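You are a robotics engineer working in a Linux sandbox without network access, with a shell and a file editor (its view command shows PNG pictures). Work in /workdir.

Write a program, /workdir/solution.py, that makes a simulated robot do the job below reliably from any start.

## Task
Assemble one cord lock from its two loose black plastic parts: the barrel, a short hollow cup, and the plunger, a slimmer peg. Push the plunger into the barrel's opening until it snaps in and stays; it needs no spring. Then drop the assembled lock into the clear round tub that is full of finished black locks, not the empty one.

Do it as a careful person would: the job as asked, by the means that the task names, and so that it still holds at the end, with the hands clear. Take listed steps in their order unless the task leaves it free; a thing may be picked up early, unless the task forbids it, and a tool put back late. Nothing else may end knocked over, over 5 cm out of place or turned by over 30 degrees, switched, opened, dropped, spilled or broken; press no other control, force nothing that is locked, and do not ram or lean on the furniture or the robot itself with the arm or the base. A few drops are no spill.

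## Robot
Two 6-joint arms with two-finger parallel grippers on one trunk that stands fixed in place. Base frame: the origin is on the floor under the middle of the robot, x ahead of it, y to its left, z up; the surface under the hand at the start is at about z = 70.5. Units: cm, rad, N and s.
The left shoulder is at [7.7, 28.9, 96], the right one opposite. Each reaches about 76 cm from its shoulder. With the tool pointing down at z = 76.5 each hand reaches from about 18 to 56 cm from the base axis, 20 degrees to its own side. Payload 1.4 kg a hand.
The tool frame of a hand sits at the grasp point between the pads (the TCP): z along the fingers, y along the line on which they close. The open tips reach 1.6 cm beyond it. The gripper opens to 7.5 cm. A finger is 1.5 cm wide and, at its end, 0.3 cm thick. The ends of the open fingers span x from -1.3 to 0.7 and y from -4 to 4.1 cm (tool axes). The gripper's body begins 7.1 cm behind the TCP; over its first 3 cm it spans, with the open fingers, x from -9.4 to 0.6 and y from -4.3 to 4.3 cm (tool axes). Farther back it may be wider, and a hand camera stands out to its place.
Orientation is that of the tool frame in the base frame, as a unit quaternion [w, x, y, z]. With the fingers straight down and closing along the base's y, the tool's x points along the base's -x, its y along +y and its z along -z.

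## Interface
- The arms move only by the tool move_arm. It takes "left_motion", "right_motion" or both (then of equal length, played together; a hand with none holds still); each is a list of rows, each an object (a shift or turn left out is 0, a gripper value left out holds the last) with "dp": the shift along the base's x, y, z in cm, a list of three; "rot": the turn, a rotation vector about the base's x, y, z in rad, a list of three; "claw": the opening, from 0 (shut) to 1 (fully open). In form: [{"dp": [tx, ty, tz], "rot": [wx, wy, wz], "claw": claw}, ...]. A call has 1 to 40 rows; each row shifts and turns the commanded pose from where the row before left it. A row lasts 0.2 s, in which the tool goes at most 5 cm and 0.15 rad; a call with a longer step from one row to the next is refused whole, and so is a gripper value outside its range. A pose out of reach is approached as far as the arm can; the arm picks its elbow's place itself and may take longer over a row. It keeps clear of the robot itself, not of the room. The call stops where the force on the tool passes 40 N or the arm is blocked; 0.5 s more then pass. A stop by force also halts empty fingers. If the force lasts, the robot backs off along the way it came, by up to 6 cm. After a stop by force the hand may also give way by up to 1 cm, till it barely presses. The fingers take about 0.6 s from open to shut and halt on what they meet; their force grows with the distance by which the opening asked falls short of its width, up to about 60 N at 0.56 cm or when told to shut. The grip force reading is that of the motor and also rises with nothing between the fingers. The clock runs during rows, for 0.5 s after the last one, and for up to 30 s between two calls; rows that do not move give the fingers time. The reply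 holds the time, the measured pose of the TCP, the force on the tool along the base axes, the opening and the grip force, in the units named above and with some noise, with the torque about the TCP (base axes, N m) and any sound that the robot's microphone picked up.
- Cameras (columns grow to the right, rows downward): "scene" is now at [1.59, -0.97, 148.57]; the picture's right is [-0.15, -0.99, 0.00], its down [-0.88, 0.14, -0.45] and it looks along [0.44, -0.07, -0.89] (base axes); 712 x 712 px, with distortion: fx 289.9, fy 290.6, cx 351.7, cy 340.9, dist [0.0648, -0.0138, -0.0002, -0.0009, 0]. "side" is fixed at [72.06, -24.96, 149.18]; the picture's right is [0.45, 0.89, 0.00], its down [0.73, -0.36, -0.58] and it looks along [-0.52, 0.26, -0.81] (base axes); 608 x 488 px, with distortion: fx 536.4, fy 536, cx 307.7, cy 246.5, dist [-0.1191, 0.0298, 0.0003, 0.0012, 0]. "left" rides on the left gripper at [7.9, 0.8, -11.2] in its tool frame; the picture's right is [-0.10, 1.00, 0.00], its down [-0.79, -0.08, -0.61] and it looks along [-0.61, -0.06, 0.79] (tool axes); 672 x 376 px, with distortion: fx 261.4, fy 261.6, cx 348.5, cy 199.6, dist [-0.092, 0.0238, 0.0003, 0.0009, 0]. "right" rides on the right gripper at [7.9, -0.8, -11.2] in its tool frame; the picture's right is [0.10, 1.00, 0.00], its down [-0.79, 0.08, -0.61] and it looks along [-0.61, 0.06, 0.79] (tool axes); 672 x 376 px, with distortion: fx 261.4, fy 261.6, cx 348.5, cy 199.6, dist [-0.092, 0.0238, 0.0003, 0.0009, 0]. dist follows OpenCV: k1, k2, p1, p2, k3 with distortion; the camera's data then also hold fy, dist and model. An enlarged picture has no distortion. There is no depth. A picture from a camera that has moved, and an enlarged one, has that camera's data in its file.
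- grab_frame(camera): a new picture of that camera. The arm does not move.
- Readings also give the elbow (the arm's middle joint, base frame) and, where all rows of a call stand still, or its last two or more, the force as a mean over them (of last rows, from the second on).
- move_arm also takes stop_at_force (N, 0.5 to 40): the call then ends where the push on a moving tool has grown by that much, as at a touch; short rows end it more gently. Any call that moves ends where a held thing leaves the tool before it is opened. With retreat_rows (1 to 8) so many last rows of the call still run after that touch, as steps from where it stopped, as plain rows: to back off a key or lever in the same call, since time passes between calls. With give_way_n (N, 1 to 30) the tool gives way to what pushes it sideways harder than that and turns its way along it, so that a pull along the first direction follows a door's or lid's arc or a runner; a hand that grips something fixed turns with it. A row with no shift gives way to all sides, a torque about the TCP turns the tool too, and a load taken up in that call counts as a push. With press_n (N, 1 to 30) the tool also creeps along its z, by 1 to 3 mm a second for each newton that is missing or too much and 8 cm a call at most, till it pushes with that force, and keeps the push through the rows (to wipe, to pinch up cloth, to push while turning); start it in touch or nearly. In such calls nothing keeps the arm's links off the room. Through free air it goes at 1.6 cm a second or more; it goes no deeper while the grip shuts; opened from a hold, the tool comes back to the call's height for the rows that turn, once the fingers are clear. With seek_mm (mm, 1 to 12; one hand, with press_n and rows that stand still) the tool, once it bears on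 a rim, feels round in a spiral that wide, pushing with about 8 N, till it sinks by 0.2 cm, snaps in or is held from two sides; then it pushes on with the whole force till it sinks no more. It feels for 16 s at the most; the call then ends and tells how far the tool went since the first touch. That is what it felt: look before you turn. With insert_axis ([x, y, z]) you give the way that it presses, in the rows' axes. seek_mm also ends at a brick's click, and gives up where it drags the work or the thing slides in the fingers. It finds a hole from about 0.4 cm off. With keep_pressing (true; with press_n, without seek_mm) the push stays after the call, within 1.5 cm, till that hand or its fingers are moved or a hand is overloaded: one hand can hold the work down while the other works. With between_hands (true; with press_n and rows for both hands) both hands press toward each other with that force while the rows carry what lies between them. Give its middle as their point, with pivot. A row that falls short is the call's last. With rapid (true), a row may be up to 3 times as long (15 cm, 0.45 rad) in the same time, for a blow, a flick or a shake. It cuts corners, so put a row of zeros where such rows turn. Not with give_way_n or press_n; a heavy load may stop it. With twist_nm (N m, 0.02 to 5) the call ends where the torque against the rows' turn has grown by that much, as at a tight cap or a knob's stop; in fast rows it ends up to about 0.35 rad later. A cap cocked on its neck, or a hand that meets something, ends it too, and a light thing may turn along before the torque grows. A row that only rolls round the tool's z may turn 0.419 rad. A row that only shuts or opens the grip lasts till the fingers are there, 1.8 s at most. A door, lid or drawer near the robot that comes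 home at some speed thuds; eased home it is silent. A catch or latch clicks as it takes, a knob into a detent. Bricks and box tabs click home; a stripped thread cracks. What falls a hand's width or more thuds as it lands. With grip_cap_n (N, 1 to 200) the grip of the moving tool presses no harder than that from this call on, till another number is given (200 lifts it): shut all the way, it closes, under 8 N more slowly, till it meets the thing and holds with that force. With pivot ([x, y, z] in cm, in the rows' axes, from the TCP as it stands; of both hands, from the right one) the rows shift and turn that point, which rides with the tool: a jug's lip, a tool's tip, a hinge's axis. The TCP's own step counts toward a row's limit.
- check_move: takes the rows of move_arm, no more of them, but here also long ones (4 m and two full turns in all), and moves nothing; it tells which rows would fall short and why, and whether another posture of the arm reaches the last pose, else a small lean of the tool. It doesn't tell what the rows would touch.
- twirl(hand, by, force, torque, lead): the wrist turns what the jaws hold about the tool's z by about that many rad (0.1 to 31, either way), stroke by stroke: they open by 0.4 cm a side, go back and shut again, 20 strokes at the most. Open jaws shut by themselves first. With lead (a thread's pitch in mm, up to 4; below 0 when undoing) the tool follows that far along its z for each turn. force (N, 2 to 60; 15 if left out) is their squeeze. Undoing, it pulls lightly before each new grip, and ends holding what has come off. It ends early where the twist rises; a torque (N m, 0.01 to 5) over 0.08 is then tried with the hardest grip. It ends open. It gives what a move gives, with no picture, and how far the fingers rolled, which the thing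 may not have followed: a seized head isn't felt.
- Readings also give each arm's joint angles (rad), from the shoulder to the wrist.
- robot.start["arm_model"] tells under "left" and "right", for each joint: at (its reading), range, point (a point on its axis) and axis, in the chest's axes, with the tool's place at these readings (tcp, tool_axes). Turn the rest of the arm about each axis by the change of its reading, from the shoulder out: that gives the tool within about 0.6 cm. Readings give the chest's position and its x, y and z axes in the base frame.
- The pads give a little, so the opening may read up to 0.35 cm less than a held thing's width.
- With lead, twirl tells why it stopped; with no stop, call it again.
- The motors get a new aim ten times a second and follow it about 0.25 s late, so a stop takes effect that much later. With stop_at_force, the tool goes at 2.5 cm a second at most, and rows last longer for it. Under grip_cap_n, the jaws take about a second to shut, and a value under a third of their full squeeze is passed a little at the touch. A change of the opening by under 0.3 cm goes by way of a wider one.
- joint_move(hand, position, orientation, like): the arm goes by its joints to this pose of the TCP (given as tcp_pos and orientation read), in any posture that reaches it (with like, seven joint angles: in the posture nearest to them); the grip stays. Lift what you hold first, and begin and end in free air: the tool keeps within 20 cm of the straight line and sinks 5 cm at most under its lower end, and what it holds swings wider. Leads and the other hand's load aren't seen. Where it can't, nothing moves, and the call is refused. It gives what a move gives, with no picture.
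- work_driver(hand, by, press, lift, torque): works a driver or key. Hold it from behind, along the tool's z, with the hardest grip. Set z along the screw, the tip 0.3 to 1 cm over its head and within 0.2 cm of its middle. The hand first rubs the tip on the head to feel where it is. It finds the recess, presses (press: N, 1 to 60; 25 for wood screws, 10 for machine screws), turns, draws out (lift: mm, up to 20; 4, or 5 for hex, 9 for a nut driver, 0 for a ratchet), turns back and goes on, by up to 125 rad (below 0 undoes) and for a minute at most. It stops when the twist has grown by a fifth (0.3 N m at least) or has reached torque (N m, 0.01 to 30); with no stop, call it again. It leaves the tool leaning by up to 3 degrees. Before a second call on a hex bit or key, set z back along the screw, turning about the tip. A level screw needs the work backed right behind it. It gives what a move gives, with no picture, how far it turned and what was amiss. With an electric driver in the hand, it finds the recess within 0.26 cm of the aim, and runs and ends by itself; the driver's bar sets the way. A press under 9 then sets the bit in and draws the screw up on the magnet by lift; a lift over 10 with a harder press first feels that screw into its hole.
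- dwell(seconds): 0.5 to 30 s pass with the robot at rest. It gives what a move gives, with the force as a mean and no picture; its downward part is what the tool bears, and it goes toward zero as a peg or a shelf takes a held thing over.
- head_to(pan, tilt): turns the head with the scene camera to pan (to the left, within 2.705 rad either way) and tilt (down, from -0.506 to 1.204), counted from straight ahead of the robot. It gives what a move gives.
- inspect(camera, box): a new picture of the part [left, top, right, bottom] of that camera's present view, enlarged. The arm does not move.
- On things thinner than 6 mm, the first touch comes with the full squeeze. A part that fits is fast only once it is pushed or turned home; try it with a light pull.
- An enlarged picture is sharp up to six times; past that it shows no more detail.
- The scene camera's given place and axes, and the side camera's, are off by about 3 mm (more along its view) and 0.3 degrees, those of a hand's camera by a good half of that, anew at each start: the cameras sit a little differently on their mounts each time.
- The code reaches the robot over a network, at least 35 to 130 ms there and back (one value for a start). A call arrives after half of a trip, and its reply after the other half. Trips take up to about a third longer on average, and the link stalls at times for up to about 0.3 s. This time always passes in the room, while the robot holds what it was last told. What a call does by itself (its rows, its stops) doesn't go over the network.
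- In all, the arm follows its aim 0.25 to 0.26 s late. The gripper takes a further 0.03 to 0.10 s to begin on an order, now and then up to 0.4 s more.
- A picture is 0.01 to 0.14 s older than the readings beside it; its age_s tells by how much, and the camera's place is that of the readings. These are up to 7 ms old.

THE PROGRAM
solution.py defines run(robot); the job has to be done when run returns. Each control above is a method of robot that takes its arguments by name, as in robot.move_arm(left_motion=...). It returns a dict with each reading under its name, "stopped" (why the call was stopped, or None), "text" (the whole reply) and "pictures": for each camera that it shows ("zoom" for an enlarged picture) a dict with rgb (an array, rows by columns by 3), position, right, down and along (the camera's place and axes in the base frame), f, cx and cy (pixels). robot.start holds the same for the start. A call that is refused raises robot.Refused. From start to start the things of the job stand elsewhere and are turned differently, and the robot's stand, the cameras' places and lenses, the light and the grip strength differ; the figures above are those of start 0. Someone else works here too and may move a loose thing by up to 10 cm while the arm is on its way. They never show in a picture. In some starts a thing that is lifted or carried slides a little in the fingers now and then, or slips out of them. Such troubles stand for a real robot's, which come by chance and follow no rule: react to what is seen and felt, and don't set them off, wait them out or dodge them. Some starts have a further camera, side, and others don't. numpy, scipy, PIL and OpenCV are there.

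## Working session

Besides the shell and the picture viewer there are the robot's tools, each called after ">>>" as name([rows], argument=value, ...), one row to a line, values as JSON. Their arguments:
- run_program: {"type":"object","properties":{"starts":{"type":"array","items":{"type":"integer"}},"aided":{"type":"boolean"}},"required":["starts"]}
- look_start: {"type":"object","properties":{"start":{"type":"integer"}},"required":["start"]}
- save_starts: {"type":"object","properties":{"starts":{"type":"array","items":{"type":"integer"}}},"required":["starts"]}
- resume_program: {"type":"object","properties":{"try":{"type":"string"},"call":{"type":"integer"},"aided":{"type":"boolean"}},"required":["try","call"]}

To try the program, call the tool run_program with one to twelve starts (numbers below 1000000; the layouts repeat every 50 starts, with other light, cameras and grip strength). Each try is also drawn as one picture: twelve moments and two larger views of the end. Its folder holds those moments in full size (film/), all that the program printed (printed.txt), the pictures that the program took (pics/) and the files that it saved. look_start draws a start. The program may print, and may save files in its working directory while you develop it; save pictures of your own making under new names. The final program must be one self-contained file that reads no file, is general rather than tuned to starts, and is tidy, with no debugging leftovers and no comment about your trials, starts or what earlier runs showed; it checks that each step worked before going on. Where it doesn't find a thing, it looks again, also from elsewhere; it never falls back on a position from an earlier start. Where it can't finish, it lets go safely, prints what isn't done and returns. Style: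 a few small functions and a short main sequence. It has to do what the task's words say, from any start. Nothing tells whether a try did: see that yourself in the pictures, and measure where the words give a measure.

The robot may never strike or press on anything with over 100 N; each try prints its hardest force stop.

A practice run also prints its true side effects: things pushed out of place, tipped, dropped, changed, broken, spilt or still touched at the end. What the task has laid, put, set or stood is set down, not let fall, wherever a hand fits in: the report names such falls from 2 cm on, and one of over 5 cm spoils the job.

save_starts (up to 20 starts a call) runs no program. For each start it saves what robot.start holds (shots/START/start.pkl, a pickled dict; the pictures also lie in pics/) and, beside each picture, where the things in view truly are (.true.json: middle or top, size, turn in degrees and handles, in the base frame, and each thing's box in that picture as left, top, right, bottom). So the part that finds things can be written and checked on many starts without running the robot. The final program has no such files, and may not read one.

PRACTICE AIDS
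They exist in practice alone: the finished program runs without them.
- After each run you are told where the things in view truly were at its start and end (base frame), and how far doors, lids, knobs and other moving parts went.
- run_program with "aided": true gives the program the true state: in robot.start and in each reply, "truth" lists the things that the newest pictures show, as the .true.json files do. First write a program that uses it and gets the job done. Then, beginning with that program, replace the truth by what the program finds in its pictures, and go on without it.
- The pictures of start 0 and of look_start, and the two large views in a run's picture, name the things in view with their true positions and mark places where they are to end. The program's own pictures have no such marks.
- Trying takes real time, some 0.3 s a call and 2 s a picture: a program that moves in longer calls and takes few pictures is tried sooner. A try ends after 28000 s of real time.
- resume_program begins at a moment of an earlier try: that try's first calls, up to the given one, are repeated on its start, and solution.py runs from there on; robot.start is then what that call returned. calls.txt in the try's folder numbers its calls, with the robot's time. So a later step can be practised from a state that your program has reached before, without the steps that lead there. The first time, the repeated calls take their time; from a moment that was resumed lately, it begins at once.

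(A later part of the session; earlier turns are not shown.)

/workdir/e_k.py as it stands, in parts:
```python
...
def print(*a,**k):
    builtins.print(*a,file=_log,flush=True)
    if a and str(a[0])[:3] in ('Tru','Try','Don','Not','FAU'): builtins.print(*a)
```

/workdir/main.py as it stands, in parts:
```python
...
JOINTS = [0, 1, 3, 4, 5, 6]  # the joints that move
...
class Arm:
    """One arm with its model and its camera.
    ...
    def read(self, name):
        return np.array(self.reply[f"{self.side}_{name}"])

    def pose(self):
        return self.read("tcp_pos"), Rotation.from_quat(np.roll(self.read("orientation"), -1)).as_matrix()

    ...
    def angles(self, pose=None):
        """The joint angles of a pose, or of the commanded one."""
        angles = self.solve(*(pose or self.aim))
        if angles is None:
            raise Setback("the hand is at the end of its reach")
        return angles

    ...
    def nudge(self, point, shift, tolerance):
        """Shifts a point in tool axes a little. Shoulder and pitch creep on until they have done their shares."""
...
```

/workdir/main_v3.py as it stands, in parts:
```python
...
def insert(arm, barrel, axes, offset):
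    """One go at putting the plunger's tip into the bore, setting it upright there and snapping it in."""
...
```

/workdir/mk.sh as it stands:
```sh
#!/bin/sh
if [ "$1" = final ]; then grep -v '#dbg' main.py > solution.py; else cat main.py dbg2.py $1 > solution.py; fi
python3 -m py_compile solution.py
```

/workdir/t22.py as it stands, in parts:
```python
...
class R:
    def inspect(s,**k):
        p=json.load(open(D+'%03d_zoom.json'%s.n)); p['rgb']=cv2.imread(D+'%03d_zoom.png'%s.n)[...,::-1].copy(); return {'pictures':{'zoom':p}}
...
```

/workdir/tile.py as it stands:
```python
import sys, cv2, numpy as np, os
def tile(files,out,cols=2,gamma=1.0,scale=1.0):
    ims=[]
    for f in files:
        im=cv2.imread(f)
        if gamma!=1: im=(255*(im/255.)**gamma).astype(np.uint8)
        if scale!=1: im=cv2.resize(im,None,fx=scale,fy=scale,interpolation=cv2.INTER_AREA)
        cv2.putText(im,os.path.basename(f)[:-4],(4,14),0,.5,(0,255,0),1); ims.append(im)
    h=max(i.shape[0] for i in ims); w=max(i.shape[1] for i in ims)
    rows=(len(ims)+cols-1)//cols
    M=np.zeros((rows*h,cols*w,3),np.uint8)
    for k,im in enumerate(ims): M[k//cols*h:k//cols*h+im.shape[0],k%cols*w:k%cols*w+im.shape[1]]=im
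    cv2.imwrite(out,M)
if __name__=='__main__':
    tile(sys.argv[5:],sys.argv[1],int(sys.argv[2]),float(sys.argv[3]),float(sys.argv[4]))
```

>>> run_program(starts=[7155,7157,7160,7167,7169,7177], aided=true)

```text
start 7155: the program ran to its end; ended at 306 s after 259 calls; force stops 0; side effects: none; picture: runs/071_start7155/film.png
truly, at the start (base frame, cm): lock barrel middle [47.0, 4.2, 71.2], turned -146.0 degrees; tub of cord locks middle [31.4, -17.3, 73.8], turned 167.0 degrees; empty clear tub middle [56.2, -20.5, 73.8], turned -90.0 degrees; lock plunger middle [54.5, -5.0, 71.2], turned -90.0 degrees; bag of springs middle [35.4, -45.2, 71.7]
truly, at the end (base frame, cm): lock barrel middle [31.0, -15.1, 75.2], turned -3.0 degrees; tub of cord locks middle [31.4, -17.3, 73.8], turned 167.0 degrees; bag of springs middle [35.4, -45.2, 71.7]; tally count key middle [40.6, -67.7, 72.6], slid to -0.0 (shut 0.0, open 0.2); tally counter middle [42.0, -68.5, 71.5], turned -90.0 degrees; lock plunger middle [30.7, -14.9, 76.0], turned -178.0 degrees; kitchen scale tare button middle [56.9, -44.0, 72.4], slid to -0.0 (shut 0.0, open 0.2)
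truly, parts that move: tally count key slides from 0 (shut) to 2 (open) mm: -0 at the start, -0 to -0 on the way, -0 at the end; tally reset key slides from 0 (shut) to 2 (open) mm: -0 at the start, -0 to -0 on the way, -0 at the end; kitchen scale tare button slides from 0 (shut) to 2 (open) mm: -0 at the start, -0 to -0 on the way, -0 at the end; lock spring coils slides from 0 (shut) to 7 (open) mm: 0 at the start, 0 to 0 on the way, 0 at the end
FAULT [[-1.0, -0.4, 0]]
Truth [('barrel', [41.3, 11.0, 71.3], 61)]
Truth [('barrel', [41.3, 11.0, 71.3], 61)]
Trying again: the barrel has fallen over.
Truth [('barrel', [39.1, 26.7, 71.2], 0)]
Truth [('barrel', [31.0, -15.1, 75.2], 24)]
Done: the lock is in the tub of finished locks.

start 7157: the program ran to its end; ended at 146 s after 116 calls; force stops 0; side effects: none; picture: runs/071_start7157/film.png
truly, at the start (base frame, cm): lock barrel middle [46.5, 16.9, 71.2], turned -141.0 degrees; tub of cord locks middle [38.7, -21.6, 73.8], turned 93.0 degrees
truly, at the end (base frame, cm): lock barrel middle [38.4, -17.3, 74.3], turned 141.0 degrees; tub of cord locks middle [38.7, -21.6, 73.8], turned 93.0 degrees; bag of springs middle [40.4, -45.2, 71.7]; tally count key middle [45.6, -67.7, 72.6], slid to -0.0 (shut 0.0, open 0.2); tally counter middle [47.0, -68.5, 71.5], turned -90.0 degrees; lock plunger middle [38.1, -16.6, 74.8], turned -156.0 degrees
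truly, parts that move: tally count key slides from 0 (shut) to 2 (open) mm: -0 at the start, -0 to -0 on the way, -0 at the end; tally reset key slides from 0 (shut) to 2 (open) mm: -0 at the start, -0 to -0 on the way, -0 at the end; lock spring coils slides from 0 (shut) to 7 (open) mm: 0 at the start, 0 to 0 on the way, 0 at the end; kitchen scale tare button slides from 0 (shut) to 2 (open) mm: -0 at the start, -0 to -0 on the way, -0 at the end
FAULT [[0, -0.4, 0]]
Trying again: no barrel is to be seen within reach.
Truth [('barrel', [50.2, 22.0, 71.2], 0)]
Truth [('barrel', [38.4, -17.3, 74.3], 54)]
Done: the lock is in the tub of finished locks.

start 7160: the program ran to its end; ended at 1047 s after 896 calls; force stops 0; side effects: none; picture: runs/071_start7160/film.png
truly, at the start (base frame, cm): lock barrel middle [46.5, 2.6, 71.2], turned -172.0 degrees; tub of cord locks middle [37.2, -10.6, 73.8], turned -151.0 degrees; empty clear tub middle [56.2, -15.5, 73.8], turned -90.0 degrees; lock plunger middle [54.5, 0.0, 71.2], turned -90.0 degrees; bag of springs middle [35.4, -40.2, 71.7]; kitchen scale tare button middle [56.9, -39.0, 72.4], slid to -0.0 (shut 0.0, open 0.2)
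truly, at the end (base frame, cm): lock barrel middle [36.3, -5.8, 74.5], turned 0.0 degrees; tub of cord locks middle [37.2, -10.6, 73.8], turned -151.0 degrees; bag of springs middle [35.4, -40.2, 71.7]; tally count key middle [40.6, -62.7, 72.6], slid to -0.0 (shut 0.0, open 0.2); tally reset key middle [41.8, -64.9, 72.6], slid to -0.0 (shut 0.0, open 0.2); tally counter middle [42.0, -63.5, 71.5], turned -90.0 degrees
truly, parts that move: kitchen scale tare button slides from 0 (shut) to 2 (open) mm: -0 at the start, -0 to -0 on the way, -0 at the end; tally count key slides from 0 (shut) to 2 (open) mm: -0 at the start, -0 to -0 on the way, -0 at the end; tally reset key slides from 0 (shut) to 2 (open) mm: -0 at the start, -0 to -0 on the way, -0 at the end; lock spring coils slides from 0 (shut) to 7 (open) mm: 0 at the start, 0 to 0 on the way, 0 at the end
FAULT [[0, 0.8, -1.9]]
Truth [('barrel', [44.8, 10.8, 71.3], 61)]
Truth [('barrel', [44.8, 10.8, 71.3], 61)]
Trying again: the barrel has fallen over.
Truth [('barrel', [39.3, 30.2, 71.3], 90)]
Truth [('barrel', [39.3, 30.2, 71.3], 90)]
Trying again: the part has gone from under the fingers.
Truth [('barrel', [39.3, 30.2, 71.3], 90)]
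Truth [('barrel', [39.3, 30.2, 71.3], 90)]
Trying again: the barrel has fallen over.
Truth [('barrel', [39.3, 24.5, 71.3], 90)]
Truth [('barrel', [39.3, 24.5, 71.3], 90)]
Trying again: the barrel has fallen over.
Truth [('barrel', [49.6, 28.3, 71.2], 180)]
Truth [('barrel', [49.6, 28.3, 71.2], 180)]
Trying again: the barrel has fallen over.
Truth [('barrel', [46.0, 34.0, 71.3], 120)]
Truth [('barrel', [46.0, 34.0, 71.3], 120)]
Trying again: the barrel has fallen over.
Truth [('barrel', [39.8, 29.0, 71.3], 61)]
Truth [('barrel', [39.8, 29.0, 71.3], 61)]
Trying again: the barrel has fallen over.
Truth [('barrel', [49.6, 28.8, 71.2], 0)]
Truth [('barrel', [36.3, -5.8, 74.5], 72)]
Done: the lock is in the tub of finished locks.

start 7167: the program ran to its end; ended at 114 s after 71 calls; force stops 0; side effects: none; picture: runs/071_start7167/film.png
truly, at the start (base frame, cm): lock barrel middle [42.4, 20.0, 71.2], turned 0.0 degrees; tub of cord locks middle [45.8, -20.7, 73.8], turned -176.0 degrees; empty clear tub middle [61.2, -15.5, 73.8], turned -90.0 degrees; lock plunger middle [59.5, 0.0, 71.2], turned -90.0 degrees; bag of springs middle [40.4, -40.2, 71.7]
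truly, at the end (base frame, cm): lock barrel middle [44.5, -19.3, 75.5], turned -137.0 degrees; tub of cord locks middle [45.8, -20.7, 73.8], turned -176.0 degrees; bag of springs middle [40.4, -40.2, 71.7]; tally count key middle [45.6, -62.7, 72.6], slid to -0.0 (shut 0.0, open 0.2); tally counter middle [47.0, -63.5, 71.5], turned -90.0 degrees; lock plunger middle [44.6, -20.1, 75.7], turned -175.0 degrees
truly, parts that move: tally count key slides from 0 (shut) to 2 (open) mm: -0 at the start, -0 to -0 on the way, -0 at the end; tally reset key slides from 0 (shut) to 2 (open) mm: -0 at the start, -0 to -0 on the way, -0 at the end; lock spring coils slides from 0 (shut) to 7 (open) mm: 0 at the start, 0 to 0 on the way, 0 at the end; kitchen scale tare button slides from 0 (shut) to 2 (open) mm: -0 at the start, -0 to -0 on the way, -0 at the end
FAULT [[1.3, -0.6, 0]]
Trying again: no barrel is to be seen within reach.
Truth [('barrel', [49.9, 26.5, 71.2], 0)]
Truth [('barrel', [44.5, -19.3, 75.5], 73)]
Done: the lock is in the tub of finished locks.

start 7169: the program ran to its end; ended at 453 s after 350 calls; force stops 0; side effects: none; picture: runs/071_start7169/film.png
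truly, at the start (base frame, cm): lock barrel middle [33.2, 17.6, 71.2], turned -94.0 degrees; tub of cord locks middle [31.6, -13.7, 73.8], turned -136.0 degrees; lock plunger middle [54.5, 0.0, 71.2], turned -90.0 degrees; empty clear tub middle [56.2, -15.5, 73.8], turned -90.0 degrees; bag of springs middle [35.4, -40.2, 71.7]
truly, at the end (base frame, cm): lock barrel middle [30.0, -10.9, 75.0], turned 78.0 degrees; tub of cord locks middle [31.6, -13.7, 73.8], turned -136.0 degrees; bag of springs middle [35.4, -40.2, 71.7]; tally count key middle [40.6, -62.7, 72.6], slid to -0.0 (shut 0.0, open 0.2); tally counter middle [42.0, -63.5, 71.5], turned -90.0 degrees; kitchen scale tare button middle [56.9, -39.0, 72.4], slid to -0.0 (shut 0.0, open 0.2)
truly, parts that move: tally count key slides from 0 (shut) to 2 (open) mm: -0 at the start, -0 to -0 on the way, -0 at the end; tally reset key slides from 0 (shut) to 2 (open) mm: -0 at the start, -0 to -0 on the way, -0 at the end; kitchen scale tare button slides from 0 (shut) to 2 (open) mm: -0 at the start, -0 to -0 on the way, -0 at the end; lock spring coils slides from 0 (shut) to 7 (open) mm: 0 at the start, 0 to 0 on the way, 0 at the end
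FAULT [[0.5, 0.8, 2.6]]
Truth [('barrel', [42.2, 9.9, 71.3], 90)]
Truth [('barrel', [42.2, 9.9, 71.3], 90)]
Trying again: the barrel has fallen over.
Truth [('barrel', [39.3, 29.7, 71.3], 90)]
Truth [('barrel', [39.3, 29.7, 71.3], 90)]
Trying again: the barrel has fallen over.
Truth [('barrel', [49.3, 28.8, 71.2], 0)]
Truth [('barrel', [30.0, -10.9, 75.0], 87)]
Done: the lock is in the tub of finished locks.

start 7177: the program ran to its end; ended at 304 s after 147 calls; force stops 0; side effects: plunger tipped; picture: runs/071_start7177/film.png
truly, at the start (base frame, cm): lock barrel middle [55.4, 1.5, 71.2], turned -158.0 degrees; tub of cord locks middle [42.8, -10.9, 73.8], turned -116.0 degrees; bag of springs middle [45.4, -40.2, 71.7]
truly, at the end (base frame, cm): lock barrel middle [52.8, 7.4, 71.2], turned -158.0 degrees; tub of cord locks middle [42.8, -10.9, 73.8], turned -116.0 degrees; bag of springs middle [45.4, -40.2, 71.7]; tally count key middle [50.6, -62.7, 72.6], slid to -0.0 (shut 0.0, open 0.2); tally counter middle [52.0, -63.5, 71.5], turned -90.0 degrees
truly, parts that move: tally count key slides from 0 (shut) to 2 (open) mm: -0 at the start, -0 to -0 on the way, -0 at the end; tally reset key slides from 0 (shut) to 2 (open) mm: -0 at the start, -0 to -0 on the way, -0 at the end; lock spring coils slides from 0 (shut) to 7 (open) mm: 0 at the start, 0 to 0 on the way, 0 at the end; kitchen scale tare button slides from 0 (shut) to 2 (open) mm: -0 at the start, -0 to -0 on the way, -0 at the end
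FAULT [[0, 0.8, 1.9]]
Trying again: no barrel is to be seen within reach.
Truth [('barrel', [52.8, 7.4, 71.2], 0)]
Trying again: the fingers are empty.
Truth [('barrel', [52.8, 7.4, 71.2], 0)]
Trying again: the part has gone from under the fingers.
Truth [('barrel', [52.8, 7.4, 71.2], 0)]
Trying again: the fingers are empty.
Truth [('barrel', [52.8, 7.4, 71.2], 0)]
Trying again: the plunger is out of reach.
Truth [('barrel', [52.8, 7.4, 71.2], 0)]
Trying again: the plunger is out of reach.
Truth [('barrel', [52.8, 7.4, 71.2], 0)]
Trying again: the plunger is out of reach.
Truth [('barrel', [52.8, 7.4, 71.2], 0)]
Trying again: the plunger is out of reach.
Truth [('barrel', [52.8, 7.4, 71.2], 0)]
Trying again: the plunger is out of reach.
Truth [('barrel', [52.8, 7.4, 71.2], 0)]
Trying again: the plunger is out of reach.
Truth [('barrel', [52.8, 7.4, 71.2], 0)]
Trying again: the plunger is out of reach.
Truth [('barrel', [52.8, 7.4, 71.2], 0)]
Trying again: the plunger is out of reach.
Truth [('barrel', [52.8, 7.4, 71.2], 0)]
Trying again: the plunger is out of reach.
Truth [('barrel', [52.8, 7.4, 71.2], 0)]
Trying again: the plunger is out of reach.
Truth [('barrel', [52.8, 7.4, 71.2], 0)]
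Trying again: the plunger is out of reach.
Not done: no lock is assembled.
```

```bash
cd /workdir && sed -n 1,75p runs/071_start7177/log.txt | cut -c1-170; ls runs/071_start7177/d0[0-3]*; head -40 runs/071_start7177/calls.txt | cut -c1-200
```

```text
FAULT [[0, 0.8, 1.9]]
tip [ 0.32  0.02 -0.4 ] 0.007885645511045161
spot [55.35  1.5  71.25] core -1.56 flank -1.29 around -0.02
spot [64.35 -0.   71.25] core -1.42 flank -0.43 around 0.04
 m1 0.69 barrel [54.57  6.38 71.51] [-40.  -41.1   0.6] score 0.690 
Trying again: no barrel is to be seen within reach.
spot [52.8   7.35 71.25] core -1.54 flank -1.39 around -0.04
spot [64.5  -0.   71.25] core -1.38 flank -0.52 around 0.04
Truth [('barrel', [52.8, 7.4, 71.2], 0)]
 m2 0.98 plunger [64.68 -1.24 71.85] [-1.3  0.6 57.3] score 1.145 margin 0.189
 m3 0.93 plunger [64.8  -1.39 71.7 ] [-2.4  1.1 57.2] score 1.096 
 m4 0.93 plunger [64.63 -1.29 71.76] [-4.   2.5 57.1] score 1.106 
grip miss [-0.47  0.   -1.47] calls 10
 m5 0.93 plunger [64.58 -1.29 71.9 ] [-4.2  2.6 57.1] score 1.085 
grip miss [-0.06 -0.09  0.46] calls 12
 m6 0.94 plunger [64.66 -1.26 71.86] [-4.2  2.5 57.1] score 1.115 
grip miss [-0.    0.02 -0.32] calls 18
 m7 0.96 plunger [64.63 -1.25 71.84] [-4.   2.5 57.1] score 1.111 
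grip miss [ 0.04  0.01 -0.03] calls 23
Trying again: the fingers are empty.
spot [52.8   7.35 71.25] core -1.53 flank -1.37 around -0.04
spot [64.2  -0.   71.25] core -1.46 flank -0.76 around 0.04
Truth [('barrel', [52.8, 7.4, 71.2], 0)]
 m8 0.76 plunger [64.47 -0.52 72.65] [-56.5  -6.7   7.1] score 1.022 margin 0.020
 m9 0.56 plunger [66.6  -1.4  71.48] [-56.8   2.2   7.5] score 0.556 
Trying again: the part has gone from under the fingers.
spot [52.8   7.35 71.25] core -1.56 flank -1.40 around -0.04
spot [64.2  -0.   71.25] core -1.46 flank -0.77 around 0.04
Truth [('barrel', [52.8, 7.4, 71.2], 0)]
 m10 1.00 plunger [64.81 -0.21 72.43] [-41.1 -39.7   3.6] score 1.001 margin 0.029
 m11 0.98 plunger [65.04 -0.99 72.16] [-45.2 -34.9   4.8] score 0.991 
 m12 0.99 plunger [64.73 -0.98 72.27] [-46.4 -33.2   5.2] score 0.973 
grip miss [-0.11 -0.12 -0.48] calls 34
 m13 1.00 plunger [64.73 -1.02 72.27] [-46.6 -32.9   5.2] score 0.964 
grip miss [-0.33  0.03 -0.13] calls 36
 m14 1.00 plunger [64.72 -0.99 72.27] [-46.8 -32.6   5.2] score 0.958 
grip miss [ 0.  0. -0.] calls 40
Trying again: the fingers are empty.
spot [52.8   7.35 71.25] core -1.54 flank -1.38 around -0.05
spot [66.9  -1.2  71.25] core -1.52 flank -0.76 around 0.05
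Truth [('barrel', [52.8, 7.4, 71.2], 0)]
 m15 1.00 plunger [67.52 -1.59 72.47] [-28.1 -49.6   5.8] score 0.982 margin 0.023
Trying again: the plunger is out of reach.
spot [52.8   7.35 71.25] core -1.55 flank -1.39 around -0.04
spot [66.9  -1.2  71.25] core -1.52 flank -0.76 around 0.05
Truth [('barrel', [52.8, 7.4, 71.2], 0)]
 m16 0.98 plunger [67.53 -1.61 72.47] [-28.  -49.7   5.7] score 0.983 margin 0.013
Trying again: the plunger is out of reach.
spot [52.8   7.35 71.25] core -1.55 flank -1.38 around -0.05
spot [66.9  -1.2  71.25] core -1.53 flank -0.76 around 0.05
Truth [('barrel', [52.8, 7.4, 71.2], 0)]
 m17 1.00 plunger [67.69 -1.65 72.42] [-28.2 -49.5   5.9] score 0.989 margin 0.017
Trying again: the plunger is out of reach.
spot [52.8   7.35 71.25] core -1.54 flank -1.40 around -0.05
spot [66.9  -1.2  71.25] core -1.53 flank -0.76 around 0.04
Truth [('barrel', [52.8, 7.4, 71.2], 0)]
 m18 0.98 plunger [67.51 -1.59 72.48] [-27.8 -49.8   5.7] score 0.991 margin 0.009
Trying again: the plunger is out of reach.
spot [52.8   7.35 71.25] core -1.55 flank -1.39 around -0.05
spot [66.9  -1.2  71.25] core -1.52 flank -0.77 around 0.04
Truth [('barrel', [52.8, 7.4, 71.2], 0)]
 m19 1.00 plunger [67.51 -1.59 72.46] [-28.1 -49.6   5.8] score 0.988 margin 0.023
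Trying again: the plunger is out of reach.
spot [52.8   7.35 71.25] core -1.55 flank -1.39 around -0.04
spot [66.9  -1.2  71.25] core -1.53 flank -0.76 around 0.05
Truth [('barrel', [52.8, 7.4, 71.2], 0)]
 m20 1.00 plunger [67.47 -1.58 72.44] [-27.7 -49.8   5.7] score 0.990 margin 0.011
Trying again: the plunger is out of reach.
spot [52.8   7.35 71.25] core -1.56 flank -1.39 around -0.05
spot [66.9  -1.05 71.25] core -1.56 flank -0.74 around 0.04
Truth [('barrel', [52.8, 7.4, 71.2], 0)]
 m21 1.00 plunger [67.66 -1.73 72.44] [-28.4 -49.4   6. ] score 0.987 margin 0.012
Trying again: the plunger is out of reach.
spot [52.8   7.35 71.25] core -1.56 flank -1.39 around -0.04
spot [66.9  -1.2  71.25] core -1.51 flank -0.77 around 0.05
runs/071_start7177/d001_m.jpg
runs/071_start7177/d002_m.jpg
runs/071_start7177/d003_m.jpg
runs/071_start7177/d004_m.jpg
runs/071_start7177/d005_m.jpg
runs/071_start7177/d006_m.jpg
runs/071_start7177/d007_m.jpg
runs/071_start7177/d008_m.jpg
runs/071_start7177/d009_m.jpg
runs/071_start7177/d010_m.jpg
runs/071_start7177/d011_m.jpg
runs/071_start7177/d012_m.jpg
runs/071_start7177/d013_m.jpg
runs/071_start7177/d014_m.jpg
runs/071_start7177/d015_m.jpg
runs/071_start7177/d016_m.jpg
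runs/071_start7177/d017_m.jpg
runs/071_start7177/d018_m.jpg
runs/071_start7177/d019_m.jpg
runs/071_start7177/d020_m.jpg
runs/071_start7177/d021_m.jpg
runs/071_start7177/d022_m.jpg
runs/071_start7177/d023_m.jpg
runs/071_start7177/d024_m.jpg
runs/071_start7177/d025_m.jpg
1 1.1 s head_to
2 4.7 s move_arm
3 7.5 s move_arm
4 7.5 s inspect
5 11.1 s move_arm
6 11.2 s grab_frame
7 11.2 s inspect
8 17.6 s move_arm
9 17.7 s inspect
10 21.1 s move_arm
11 26.3 s move_arm
12 26.4 s grab_frame
13 26.4 s inspect
14 26.7 s grab_frame
15 33.5 s move_arm
16 33.6 s inspect
17 39.3 s move_arm
18 39.4 s inspect
19 40.4 s move_arm
20 42.0 s move_arm
21 42.1 s inspect
22 43.1 s move_arm
23 43.8 s move_arm
24 43.9 s inspect
25 44.7 s move_arm
26 45.4 s move_arm
27 46.2 s move_arm
28 47.1 s move_arm
29 47.9 s move_arm
30 48.6 s move_arm
31 48.7 s inspect
32 49.5 s move_arm
33 50.3 s move_arm
34 51.0 s move_arm
35 51.8 s move_arm
36 52.5 s move_arm
37 52.6 s inspect
38 54.6 s move_arm
39 56.2 s move_arm
40 61.9 s move_arm
```

```bash
cd /workdir && cat > solution.py <<'E'
import numpy as np,cv2
def run(robot):
    def show(r,tag):
        z=robot.inspect(camera='left',box=[240,130,440,242])
        cv2.imwrite(tag+'.jpg',z['pictures']['zoom']['rgb'][...,::-1])
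        print(tag,r['left_tcp_pos'],r['left_gripper_width'],r['left_grip_force'],[(x['name'][5:],x['centre'],x.get('tilt')) for x in z.get('truth',[]) if 'plunger' in x['name']])
    show(robot.start,'p0')
    for i in range(4):
        r=robot.move_arm(left_motion=[{'dp':[0,0,0.0 if i==0 else 0.9]}]); show(r,'p%d'%(i+1))
E
```

```text
(no output)
```

>>> resume_program(try="071_start7177", call=38, aided=true)

```text
start 7177: the program ran to its end; ended at 58 s after 9 calls; force stops 0; side effects: plunger tipped; picture: runs/072_start7177/film.png
truly, at the start (base frame, cm): lock barrel middle [55.4, 1.5, 71.2], turned -158.0 degrees; tub of cord locks middle [42.8, -10.9, 73.8], turned -116.0 degrees; bag of springs middle [45.4, -40.2, 71.7]
truly, at the end (base frame, cm): lock barrel middle [52.8, 7.4, 71.2], turned -158.0 degrees; tub of cord locks middle [42.8, -10.9, 73.8], turned -116.0 degrees; lock plunger middle [64.4, 0.0, 71.0], turned 144.0 degrees; empty clear tub middle [66.2, -15.5, 73.8], turned -90.0 degrees; kitchen scale middle [75.5, -33.5, 71.4], turned -90.0 degrees; bag of springs middle [45.4, -40.2, 71.7]; kitchen scale tare button middle [66.9, -39.0, 72.4], slid to -0.0 (shut 0.0, open 0.2); tally count key middle [50.6, -62.7, 72.6], slid to -0.0 (shut 0.0, open 0.2); tally counter middle [52.0, -63.5, 71.5], turned -90.0 degrees
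truly, parts that move: tally count key slides from 0 (shut) to 2 (open) mm: -0 at the start, -0 to -0 on the way, -0 at the end; tally reset key slides from 0 (shut) to 2 (open) mm: -0 at the start, -0 to -0 on the way, -0 at the end; kitchen scale tare button slides from 0 (shut) to 2 (open) mm: -0 at the start, -0 to -0 on the way, -0 at the end
p0 [64.62, -1.39, 75.01] 0.0 44.8 [('plunger', [64.4, 0.0, 71.0], 84)]
p1 [64.62, -1.39, 75.01] 0.0 44.0 [('plunger', [64.4, 0.0, 71.0], 84)]
p2 [64.28, -1.21, 74.71] 0.0 44.5 [('plunger', [64.4, 0.0, 71.0], 84)]
p3 [64.14, -1.21, 75.04] 0.0 44.2 [('plunger', [64.4, 0.0, 71.0], 84)]
p4 [64.28, -1.24, 76.23] 0.0 44.7 [('plunger', [64.4, 0.0, 71.0], 84)]
```

```bash
cd /workdir && cat > solution.py <<'E'
import numpy as np,cv2
def run(robot):
    def show(r,tag):
        z=robot.inspect(camera='left',box=[240,130,440,242])
        cv2.imwrite(tag+'.jpg',z['pictures']['zoom']['rgb'][...,::-1])
        print(tag,r.get('left_tcp_pos'),r.get('left_gripper_width'),r.get('left_grip_force'),r.get('left_joint angles'),[(x['name'][5:],x['centre'],x.get('tilt')) for x in z.get('truth',[]) if 'plunger' in x['name']])
    show(robot.start,'p0')
    for i in range(5):
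        r=robot.move_arm(left_motion=[{'dp':[0,0,0]} if i==0 else {'claw':[0,.25,.18,.12,0][i]}]); show(r,'p%d'%(i+1))
E
```

```text
(no output)
```

>>> resume_program(try="071_start7177", call=36, aided=true)

```text
start 7177: the program ran to its end; ended at 58 s after 11 calls; force stops 0; side effects: plunger is still touched; picture: runs/073_start7177/film.png
truly, at the start (base frame, cm): lock barrel middle [55.4, 1.5, 71.2], turned -158.0 degrees; tub of cord locks middle [42.8, -10.9, 73.8], turned -116.0 degrees; bag of springs middle [45.4, -40.2, 71.7]
truly, at the end (base frame, cm): lock barrel middle [52.8, 7.4, 71.2], turned -158.0 degrees; tub of cord locks middle [42.8, -10.9, 73.8], turned -116.0 degrees; lock plunger middle [65.0, -0.2, 71.4], turned -88.0 degrees; empty clear tub middle [66.2, -15.5, 73.8], turned -90.0 degrees; kitchen scale middle [75.5, -33.5, 71.4], turned -90.0 degrees; bag of springs middle [45.4, -40.2, 71.7]; kitchen scale tare button middle [66.9, -39.0, 72.4], slid to -0.0 (shut 0.0, open 0.2); tally count key middle [50.6, -62.7, 72.6], slid to -0.0 (shut 0.0, open 0.2); tally counter middle [52.0, -63.5, 71.5], turned -90.0 degrees
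truly, parts that move: tally count key slides from 0 (shut) to 2 (open) mm: -0 at the start, -0 to -0 on the way, -0 at the end; tally reset key slides from 0 (shut) to 2 (open) mm: -0 at the start, -0 to -0 on the way, -0 at the end; kitchen scale tare button slides from 0 (shut) to 2 (open) mm: -0 at the start, -0 to -0 on the way, -0 at the end
p0 [64.32, -1.18, 74.42] 2.5 0.0 [0.489, 1.412, 0.0, 0.614, 0.354, 1.56, 0.002] [('plunger', [64.5, 0.0, 71.2], 0)]
p1 [64.32, -1.18, 74.42] 2.5 0.1 [0.489, 1.412, 0.0, 0.613, 0.354, 1.56, 0.002] [('plunger', [64.5, 0.0, 71.2], 0)]
p2 [64.39, -1.25, 74.54] 1.9 0.0 [0.489, 1.412, 0.0, 0.611, 0.354, 1.564, 0.002] [('plunger', [64.5, 0.0, 71.2], 0)]
p3 [64.43, -1.28, 74.57] 1.39 0.1 [0.49, 1.412, 0.0, 0.607, 0.354, 1.564, 0.002] [('plunger', [64.5, 0.0, 71.2], 0)]
p4 [64.98, -1.25, 75.17] 1.01 3.5 [0.485, 1.414, 0.0, 0.593, 0.347, 1.564, 0.002] [('plunger', [65.1, -0.3, 71.7], 2)]
p5 [64.87, -1.22, 74.9] 0.89 58.4 [0.485, 1.415, 0.0, 0.595, 0.347, 1.564, 0.002] [('plunger', [65.0, -0.2, 71.4], 2)]
```

```bash
cd /workdir/runs && python3 ../tile.py /workdir/v/e.png 3 0.7 1 071_start7177/d004_m.jpg 071_start7177/d005_m.jpg 071_start7177/d007_m.jpg 073_start7177/p[0-5].jpg
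```

```text
(no output)
```

View /workdir/v/e.png

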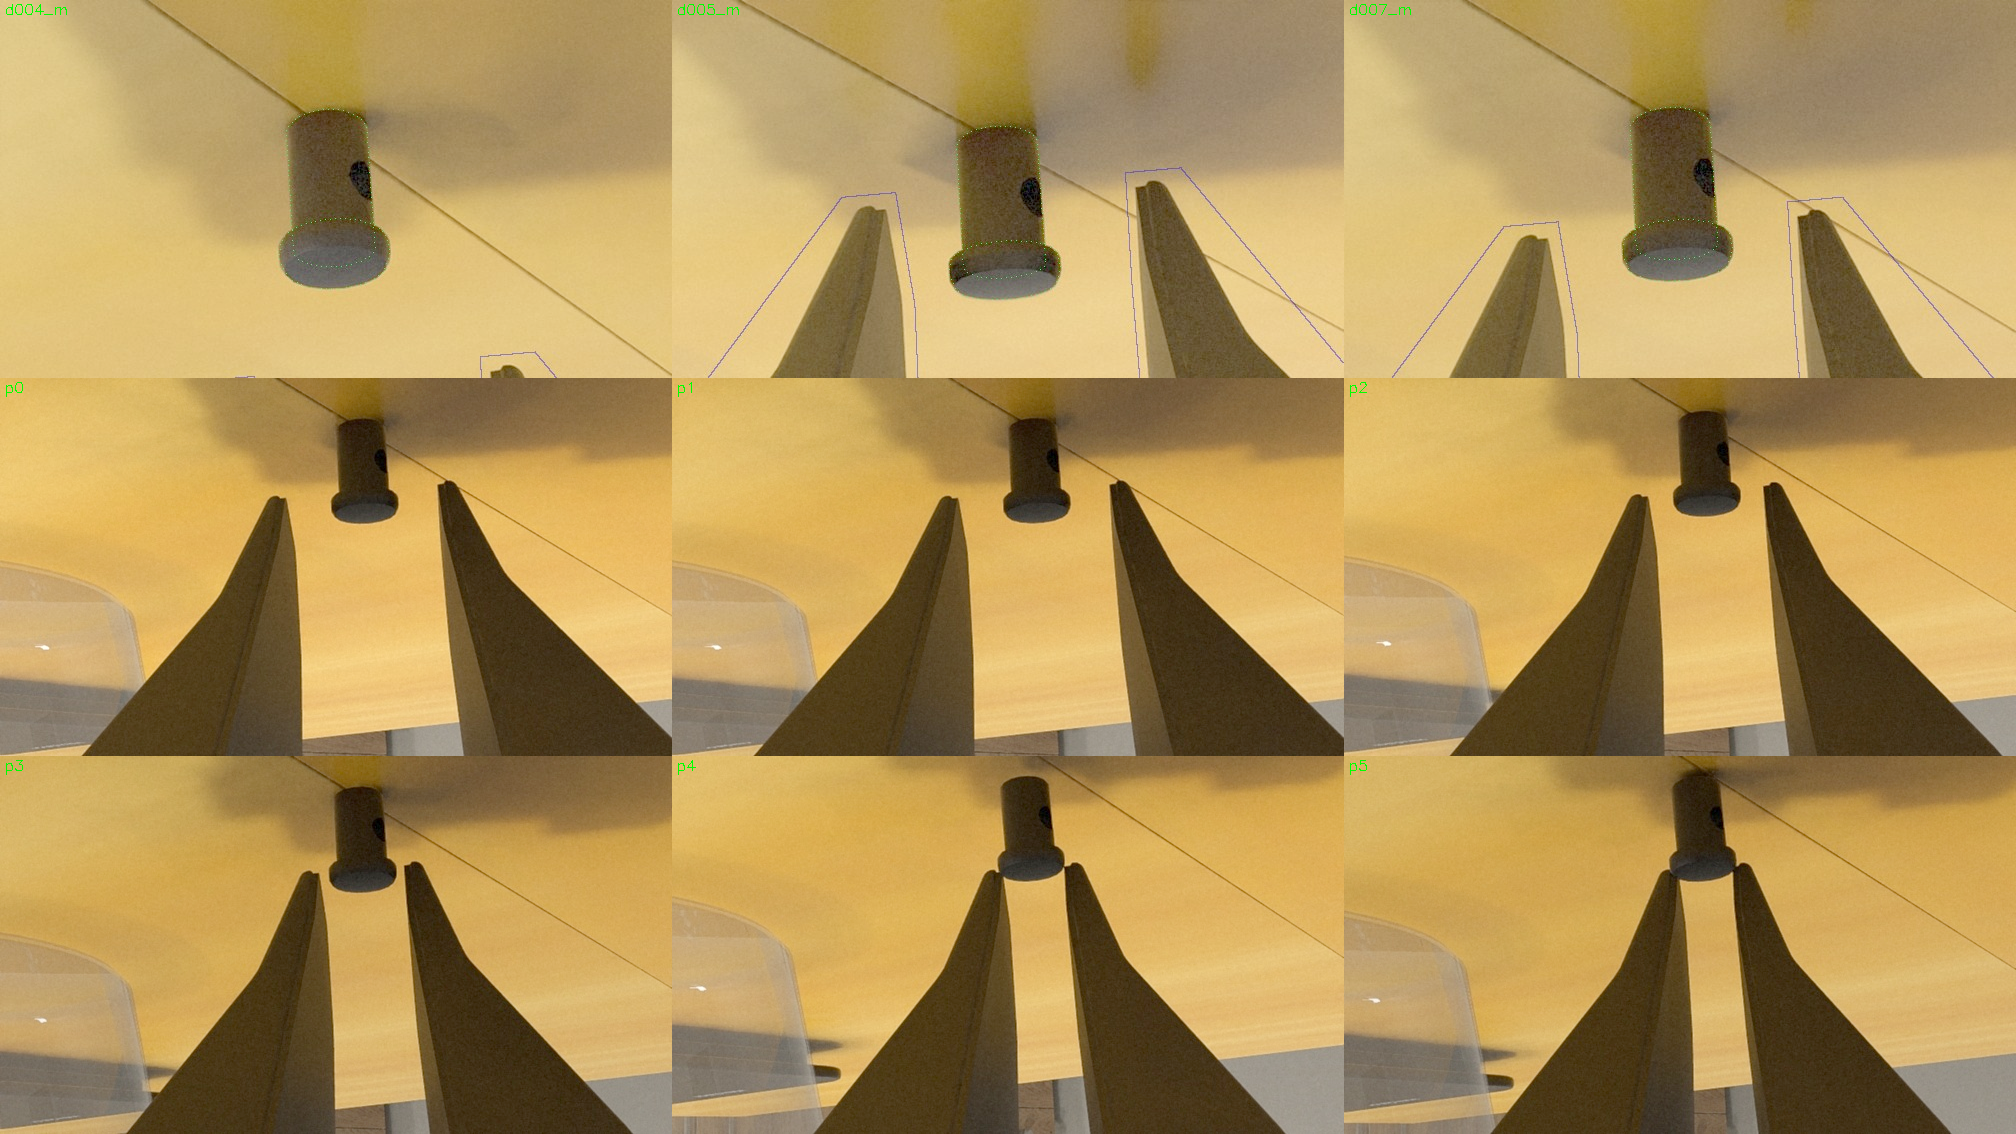

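```bash
cd /workdir && python3 - <<'E'
import glob,re,numpy as np
rows=[]
for f in sorted(glob.glob('runs/0[4-7]*_start*/log.txt')):
    if f[5:8]<'049': continue
    L=open(f).read().splitlines()
    for i,l in enumerate(L[:-2]):
        if l.startswith('grip miss') and 'plunger' in L[i-1]:
            nxt=L[i+1]+'|'+L[i+2]
            if 'grip miss' in nxt: continue
            m=re.findall(r'\[([^\]]*)\]',L[i-1]); foot=np.array(m[0].split(),float); ax=np.array(m[1].split(),float)
            if ax[2]<50: continue
            j=i; seq=[]
            while L[j].startswith('grip miss'): seq.insert(0,float(re.findall(r'\[([^\]]*)\]',L[j])[0].split()[2])); j-=2
            h=re.search(r' h ([\d.]+)',nxt)
            rows.append((f.split('/')[1],np.hypot(foot[0]-7.7,foot[1]-28.9),float(h.group(1))-seq[-1]*-1 if h else -1,float(h.group(1)) if h else -1,seq,'' if h else nxt[:70]))
H=np.array([r[3] for r in rows]); print(len(H),np.percentile(H[H>0],[0,2,10,25,50,75,90,98,100]))
for r in rows:
    if r[3]<0.9 or r[3]>1.15: print(r[0],'%.0f'%r[1],r[3],r[4],r[5])
for lo,hi in ((0,50),(50,57),(57,61),(61,70)):
    h=np.array([r[2] for r in rows if lo<=r[1]<hi and r[3]>0]); print(lo,hi,len(h),h.mean().round(3),h.std().round(3))
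E
```

```text
155 [0.75   0.8964 0.95   0.98   1.03   1.06   1.1    1.15   1.32  ]
049_start1001 67 -1 [-1.5, -0.07, -0.03]  m6 1.00 plunger [64.15 -5.66 74.15] [-2.3 -1.4 57.2] score 1.150 | he
049_start1010 56 -1 [-1.21, 0.07]  m5 1.00 plunger [53.95 -1.04 73.73] [-3.3 -1.  57.2] score 1.112 | he
049_start1010 42 -1 [-1.43, 0.07]  m111 1.00 plunger [49.4  31.82 73.66] [-2.6 -3.  57.2] score 1.148 | 
049_start1011 59 -1 [-1.59, 0.2, -0.02, 0.07]  m7 1.00 plunger [59.5   0.03 72.83] [ 0.6 -2.  57.3] score 1.142 | he
049_start1016 63 -1 [-1.21, -0.02]  m5 1.00 plunger [59.08 -5.92 73.63] [-0.7 -1.1 57.3] score 1.147 | he
049_start1019 56 -1 [-1.59, -0.07, -0.07, 0.13, 0.1]  m8 1.00 plunger [54.51 -0.73 72.87] [ 1.1  2.2 57.2] score 1.130 | he
049_start1022 63 -1 [-1.36, -0.11, 0.2, -0.32, -0.09]  m8 1.00 plunger [59.54 -6.62 74.29] [-3.1  0.7 57.2] score 1.149 | he
049_start1027 65 -1 [-1.61, 0.26, -0.12, 0.24, -0.14, 0.75, -0.09, 0.14, -0.38, 0.08]  m13 1.00 plunger [64.33 -1.39 74.75] [-2.2  0.9 57.2] score 1.152 | h
049_start1032 60 -1 [-1.65, -0.02, -0.01, 0.25, -0.68, 0.08]  m9 1.00 plunger [59.74 -1.75 73.25] [-3.   2.4 57.2] score 1.112 | he
049_start1035 60 -1 [-1.46, 0.07, -0.16, -0.04, 0.36, -0.03]  m9 1.00 plunger [59.35 -0.6  73.28] [-0.3  2.1 57.3] score 1.122 | he
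049_start1037 64 -1 [-1.77, 0.07]  m5 1.00 plunger [64.05 -1.17 74.3 ] [-0.4  1.8 57.3] score 1.151 | he
053_start2021 58 1.22 [-1.71, -0.07, 0.18, -0.1, 0.41, -0.03, -0.03] 
055_start4036 50 -1 [-1.14, -0.06, 0.06] Trying again: the fingers are empty.|spot [43.8  20.85 71.25] core -1.
056_start5009 62 0.75 [-1.14, -0.04, 0.07] 
061_start5026 59 0.88 [-1.42, 0.09] 
062_start6020 59 0.88 [-1.4, 0.01] 
068_start7096 60 1.32 [-1.38, -0.11, 0.53, 0.25, -0.16, -0.08] 
071_start7177 64 -1 [-1.47, 0.46, -0.32, -0.03] Trying again: the fingers are empty.|spot [52.8   7.35 71.25] core -1.
0 50 37 1.025 0.028
50 57 26 1.027 0.038
57 61 44 1.029 0.058
61 70 35 1.01 0.049
```

```bash
cd /workdir && cat > solution.py <<'E'
import numpy as np,cv2
def run(robot):
    def show(r,tag): print(tag,r.get('time_s'),r.get('left_tcp_pos'),r.get('left_gripper_width'),r.get('left_joint angles'),r.get('left_wrist_force'))
    show(robot.start,'p0')
    for i in range(4): show(robot.move_arm(left_motion=[{'dp':[0,0,0]}]*4),'still')
    for c in (.25,.33,.25,.33,.25,.5,.25,.5,.25): show(robot.move_arm(left_motion=[{'claw':c}]),'claw%s'%c)
E
sed -n 1,3p runs/071_start7177/calls.txt; grep -n -B3 -A6 "fingers are empty" runs/055_start4036/log.txt | head -30
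```

```text
1 1.1 s head_to
2 4.7 s move_arm
3 7.5 s move_arm
16- held [1.14 0.02 2.47] [-0.59 -0.   -0.81] width 0.91 h 1.05
17- m7 0.18 plunger [59.33  5.1  75.63] [ 1.4 29.2 49.3] score 0.178 
18- m8 0.25 plunger [59.9   5.35 75.32] [-27.3  12.1  48.9] score 0.250 
19:Trying again: the fingers are empty.
20-spot [43.8  20.85 71.25] core -1.57 flank -1.45 around -0.08
21-spot [54.   10.5  71.25] core -1.41 flank -0.53 around -0.13
22- m9 1.00 plunger [54.5  10.63 69.41] [ 0.2 -1.6 57.3] score 1.138 margin 0.146
23- m10 0.96 plunger [54.48 10.97 69.87] [ 1.1 -1.9 57.3] score 1.074 
24- m11 0.95 plunger [54.46 10.89 69.95] [ 1.  -1.6 57.3] score 1.105 
25-grip miss [-0.12 -0.03 -1.14] calls 25
--
27-grip miss [-0.23 -0.02 -0.06] calls 31
28- m13 0.93 plunger [54.51 10.8  69.97] [ 1.  -1.5 57.3] score 1.106 
29-grip miss [-0.03 -0.07  0.06] calls 33
30:Trying again: the fingers are empty.
31-spot [43.8  20.85 71.25] core -1.56 flank -1.45 around -0.08
32- m14 0.98 barrel [44.09 20.9  69.33] [ 1.6 -1.9 57.2] score 1.086 margin 0.033
33-Trying again: no plunger is to be seen within reach.
34-spot [43.8  20.85 71.25] core -1.56 flank -1.45 around -0.08
35- m15 0.94 barrel [44.12 20.69 69.46] [ 1.5 -1.4 57.3] score 1.056 margin 0.021
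36-Trying again: no plunger is to be seen within reach.
```

>>> resume_program(try="071_start7177", call=36, aided=true)

```text
start 7177: the program ran to its end; ended at 66 s after 13 calls; force stops 0; side effects: none; picture: runs/074_start7177/film.png
truly, at the start (base frame, cm): lock barrel middle [55.4, 1.5, 71.2], turned -158.0 degrees; tub of cord locks middle [42.8, -10.9, 73.8], turned -116.0 degrees; bag of springs middle [45.4, -40.2, 71.7]
truly, at the end (base frame, cm): lock barrel middle [52.8, 7.4, 71.2], turned -158.0 degrees; tub of cord locks middle [42.8, -10.9, 73.8], turned -116.0 degrees; lock plunger middle [64.5, 0.0, 71.2], turned -90.0 degrees; lock spring coils middle [61.9, 6.2, 70.7], slid to 0.0 (shut 0.0, open 0.7); lock spring middle [62.1, 6.7, 70.7], turned -16.0 degrees; lock spring middle [62.7, 7.0, 70.7], turned -171.0 degrees; lock spring coils middle [60.4, 6.3, 70.7], slid to 0.0 (shut 0.0, open 0.7); lock spring coils middle [62.6, 7.5, 70.7], slid to 0.0 (shut 0.0, open 0.7); lock spring middle [61.1, 7.1, 70.7], turned -160.0 degrees; lock spring middle [60.1, 6.7, 70.7], turned 43.0 degrees; lock spring coils middle [60.9, 7.6, 70.7], slid to 0.0 (shut 0.0, open 0.7); lock spring coils middle [62.6, 8.4, 70.7], slid to 0.0 (shut 0.0, open 0.7); lock spring middle [63.1, 8.5, 70.7], turned -72.0 degrees; lock spring middle [60.9, 8.5, 70.7], turned -99.0 degrees; lock spring coils middle [60.4, 8.6, 70.7], slid to 0.0 (shut 0.0, open 0.7); lock spring middle [60.6, 10.1, 70.7], turned -178.0 degrees
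truly, parts that move: lock spring coils slides from 0 (shut) to 7 (open) mm: 0 at the start, 0 to 0 on the way, 0 at the end
p0 52.5 [64.32, -1.18, 74.42] 2.5 [0.489, 1.412, 0.0, 0.614, 0.354, 1.56, 0.002] [-5.6, 2.9, 0.1]
still 53.9 [64.32, -1.18, 74.43] 2.5 [0.489, 1.412, 0.0, 0.613, 0.354, 1.56, 0.002] [-5.2, 3.2, -0.1]
still 55.3 [64.74, -1.42, 75.23] 2.5 [0.489, 1.408, 0.0, 0.593, 0.36, 1.56, 0.002] [-6.0, 3.3, 2.2]
still 56.6 [64.74, -1.42, 75.24] 2.5 [0.489, 1.41, 0.0, 0.593, 0.36, 1.56, 0.002] [-7.0, 4.4, 1.6]
still 58.0 [64.74, -1.42, 75.24] 2.5 [0.489, 1.41, 0.0, 0.593, 0.36, 1.56, 0.002] [-6.8, 3.5, 1.9]
claw0.25 59.0 [64.75, -1.46, 75.25] 1.9 [0.489, 1.412, 0.0, 0.588, 0.363, 1.562, 0.002] [1.5, -0.7, 0.4]
claw0.33 59.9 [64.5, -1.29, 74.65] 2.5 [0.489, 1.415, 0.0, 0.6, 0.354, 1.562, 0.003] [3.8, -2.7, -1.0]
claw0.25 60.9 [64.52, -1.29, 74.82] 1.9 [0.489, 1.412, 0.0, 0.602, 0.356, 1.562, 0.002] [-5.5, 4.2, 1.0]
claw0.33 61.9 [64.52, -1.32, 74.6] 2.5 [0.489, 1.415, 0.0, 0.602, 0.353, 1.562, 0.002] [5.0, -3.0, -0.1]
claw0.25 62.6 [64.49, -1.3, 74.73] 1.9 [0.489, 1.412, 0.0, 0.604, 0.354, 1.562, 0.002] [-6.7, 2.9, 1.2]
claw0.5 63.6 [64.5, -1.3, 74.73] 3.79 [0.489, 1.412, 0.0, 0.604, 0.354, 1.562, 0.002] [-6.1, 3.2, 0.1]
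claw0.25 64.5 [64.5, -1.3, 74.73] 1.9 [0.489, 1.412, 0.0, 0.604, 0.354, 1.562, 0.002] [-7.1, 3.5, 2.1]
claw0.5 65.5 [64.5, -1.3, 74.74] 3.79 [0.489, 1.412, 0.0, 0.604, 0.354, 1.562, 0.002] [-6.5, 4.1, -0.1]
claw0.25 66.5 [64.51, -1.31, 74.74] 1.9 [0.489, 1.412, 0.0, 0.604, 0.354, 1.562, 0.002] [-6.9, 3.5, 1.1]
```

```bash
cd /workdir && cat > e_j.py <<'E'
class Stop(Exception): pass
_move=Arm.move
def move(self,*p,claw=None,**k):
    if claw==0 and not p:
        for rep in range(5):
            t0=self.pose()[0]; err=self.angles()-self.read('joint angles')[JOINTS]; off=self.aim[0]-t0; out=[]
            for i in range(5):
                _move(self,wait=3); out.append(self.pose()[0]-t0)
            d=np.linalg.norm(out,axis=1)
            print('J off',off,'%.2f'%np.linalg.norm(off),'err',np.round(err*1000).astype(int),'moved',d,out[-1])
            self.nudge(self.tip,np.array([[0,0,.5],[.3,0,-.4],[-.3,.1,.3],[0,0,-.3],[0,0,0]][rep]),np.array([.06,.06]))
        raise Stop
    return _move(self,*p,claw=claw,**k)
Arm.move=move
_run=run
def run(robot):
    try: _run(robot)
    except Stop: pass
E
./mk.sh e_j.py
```

```text
(no output)
```

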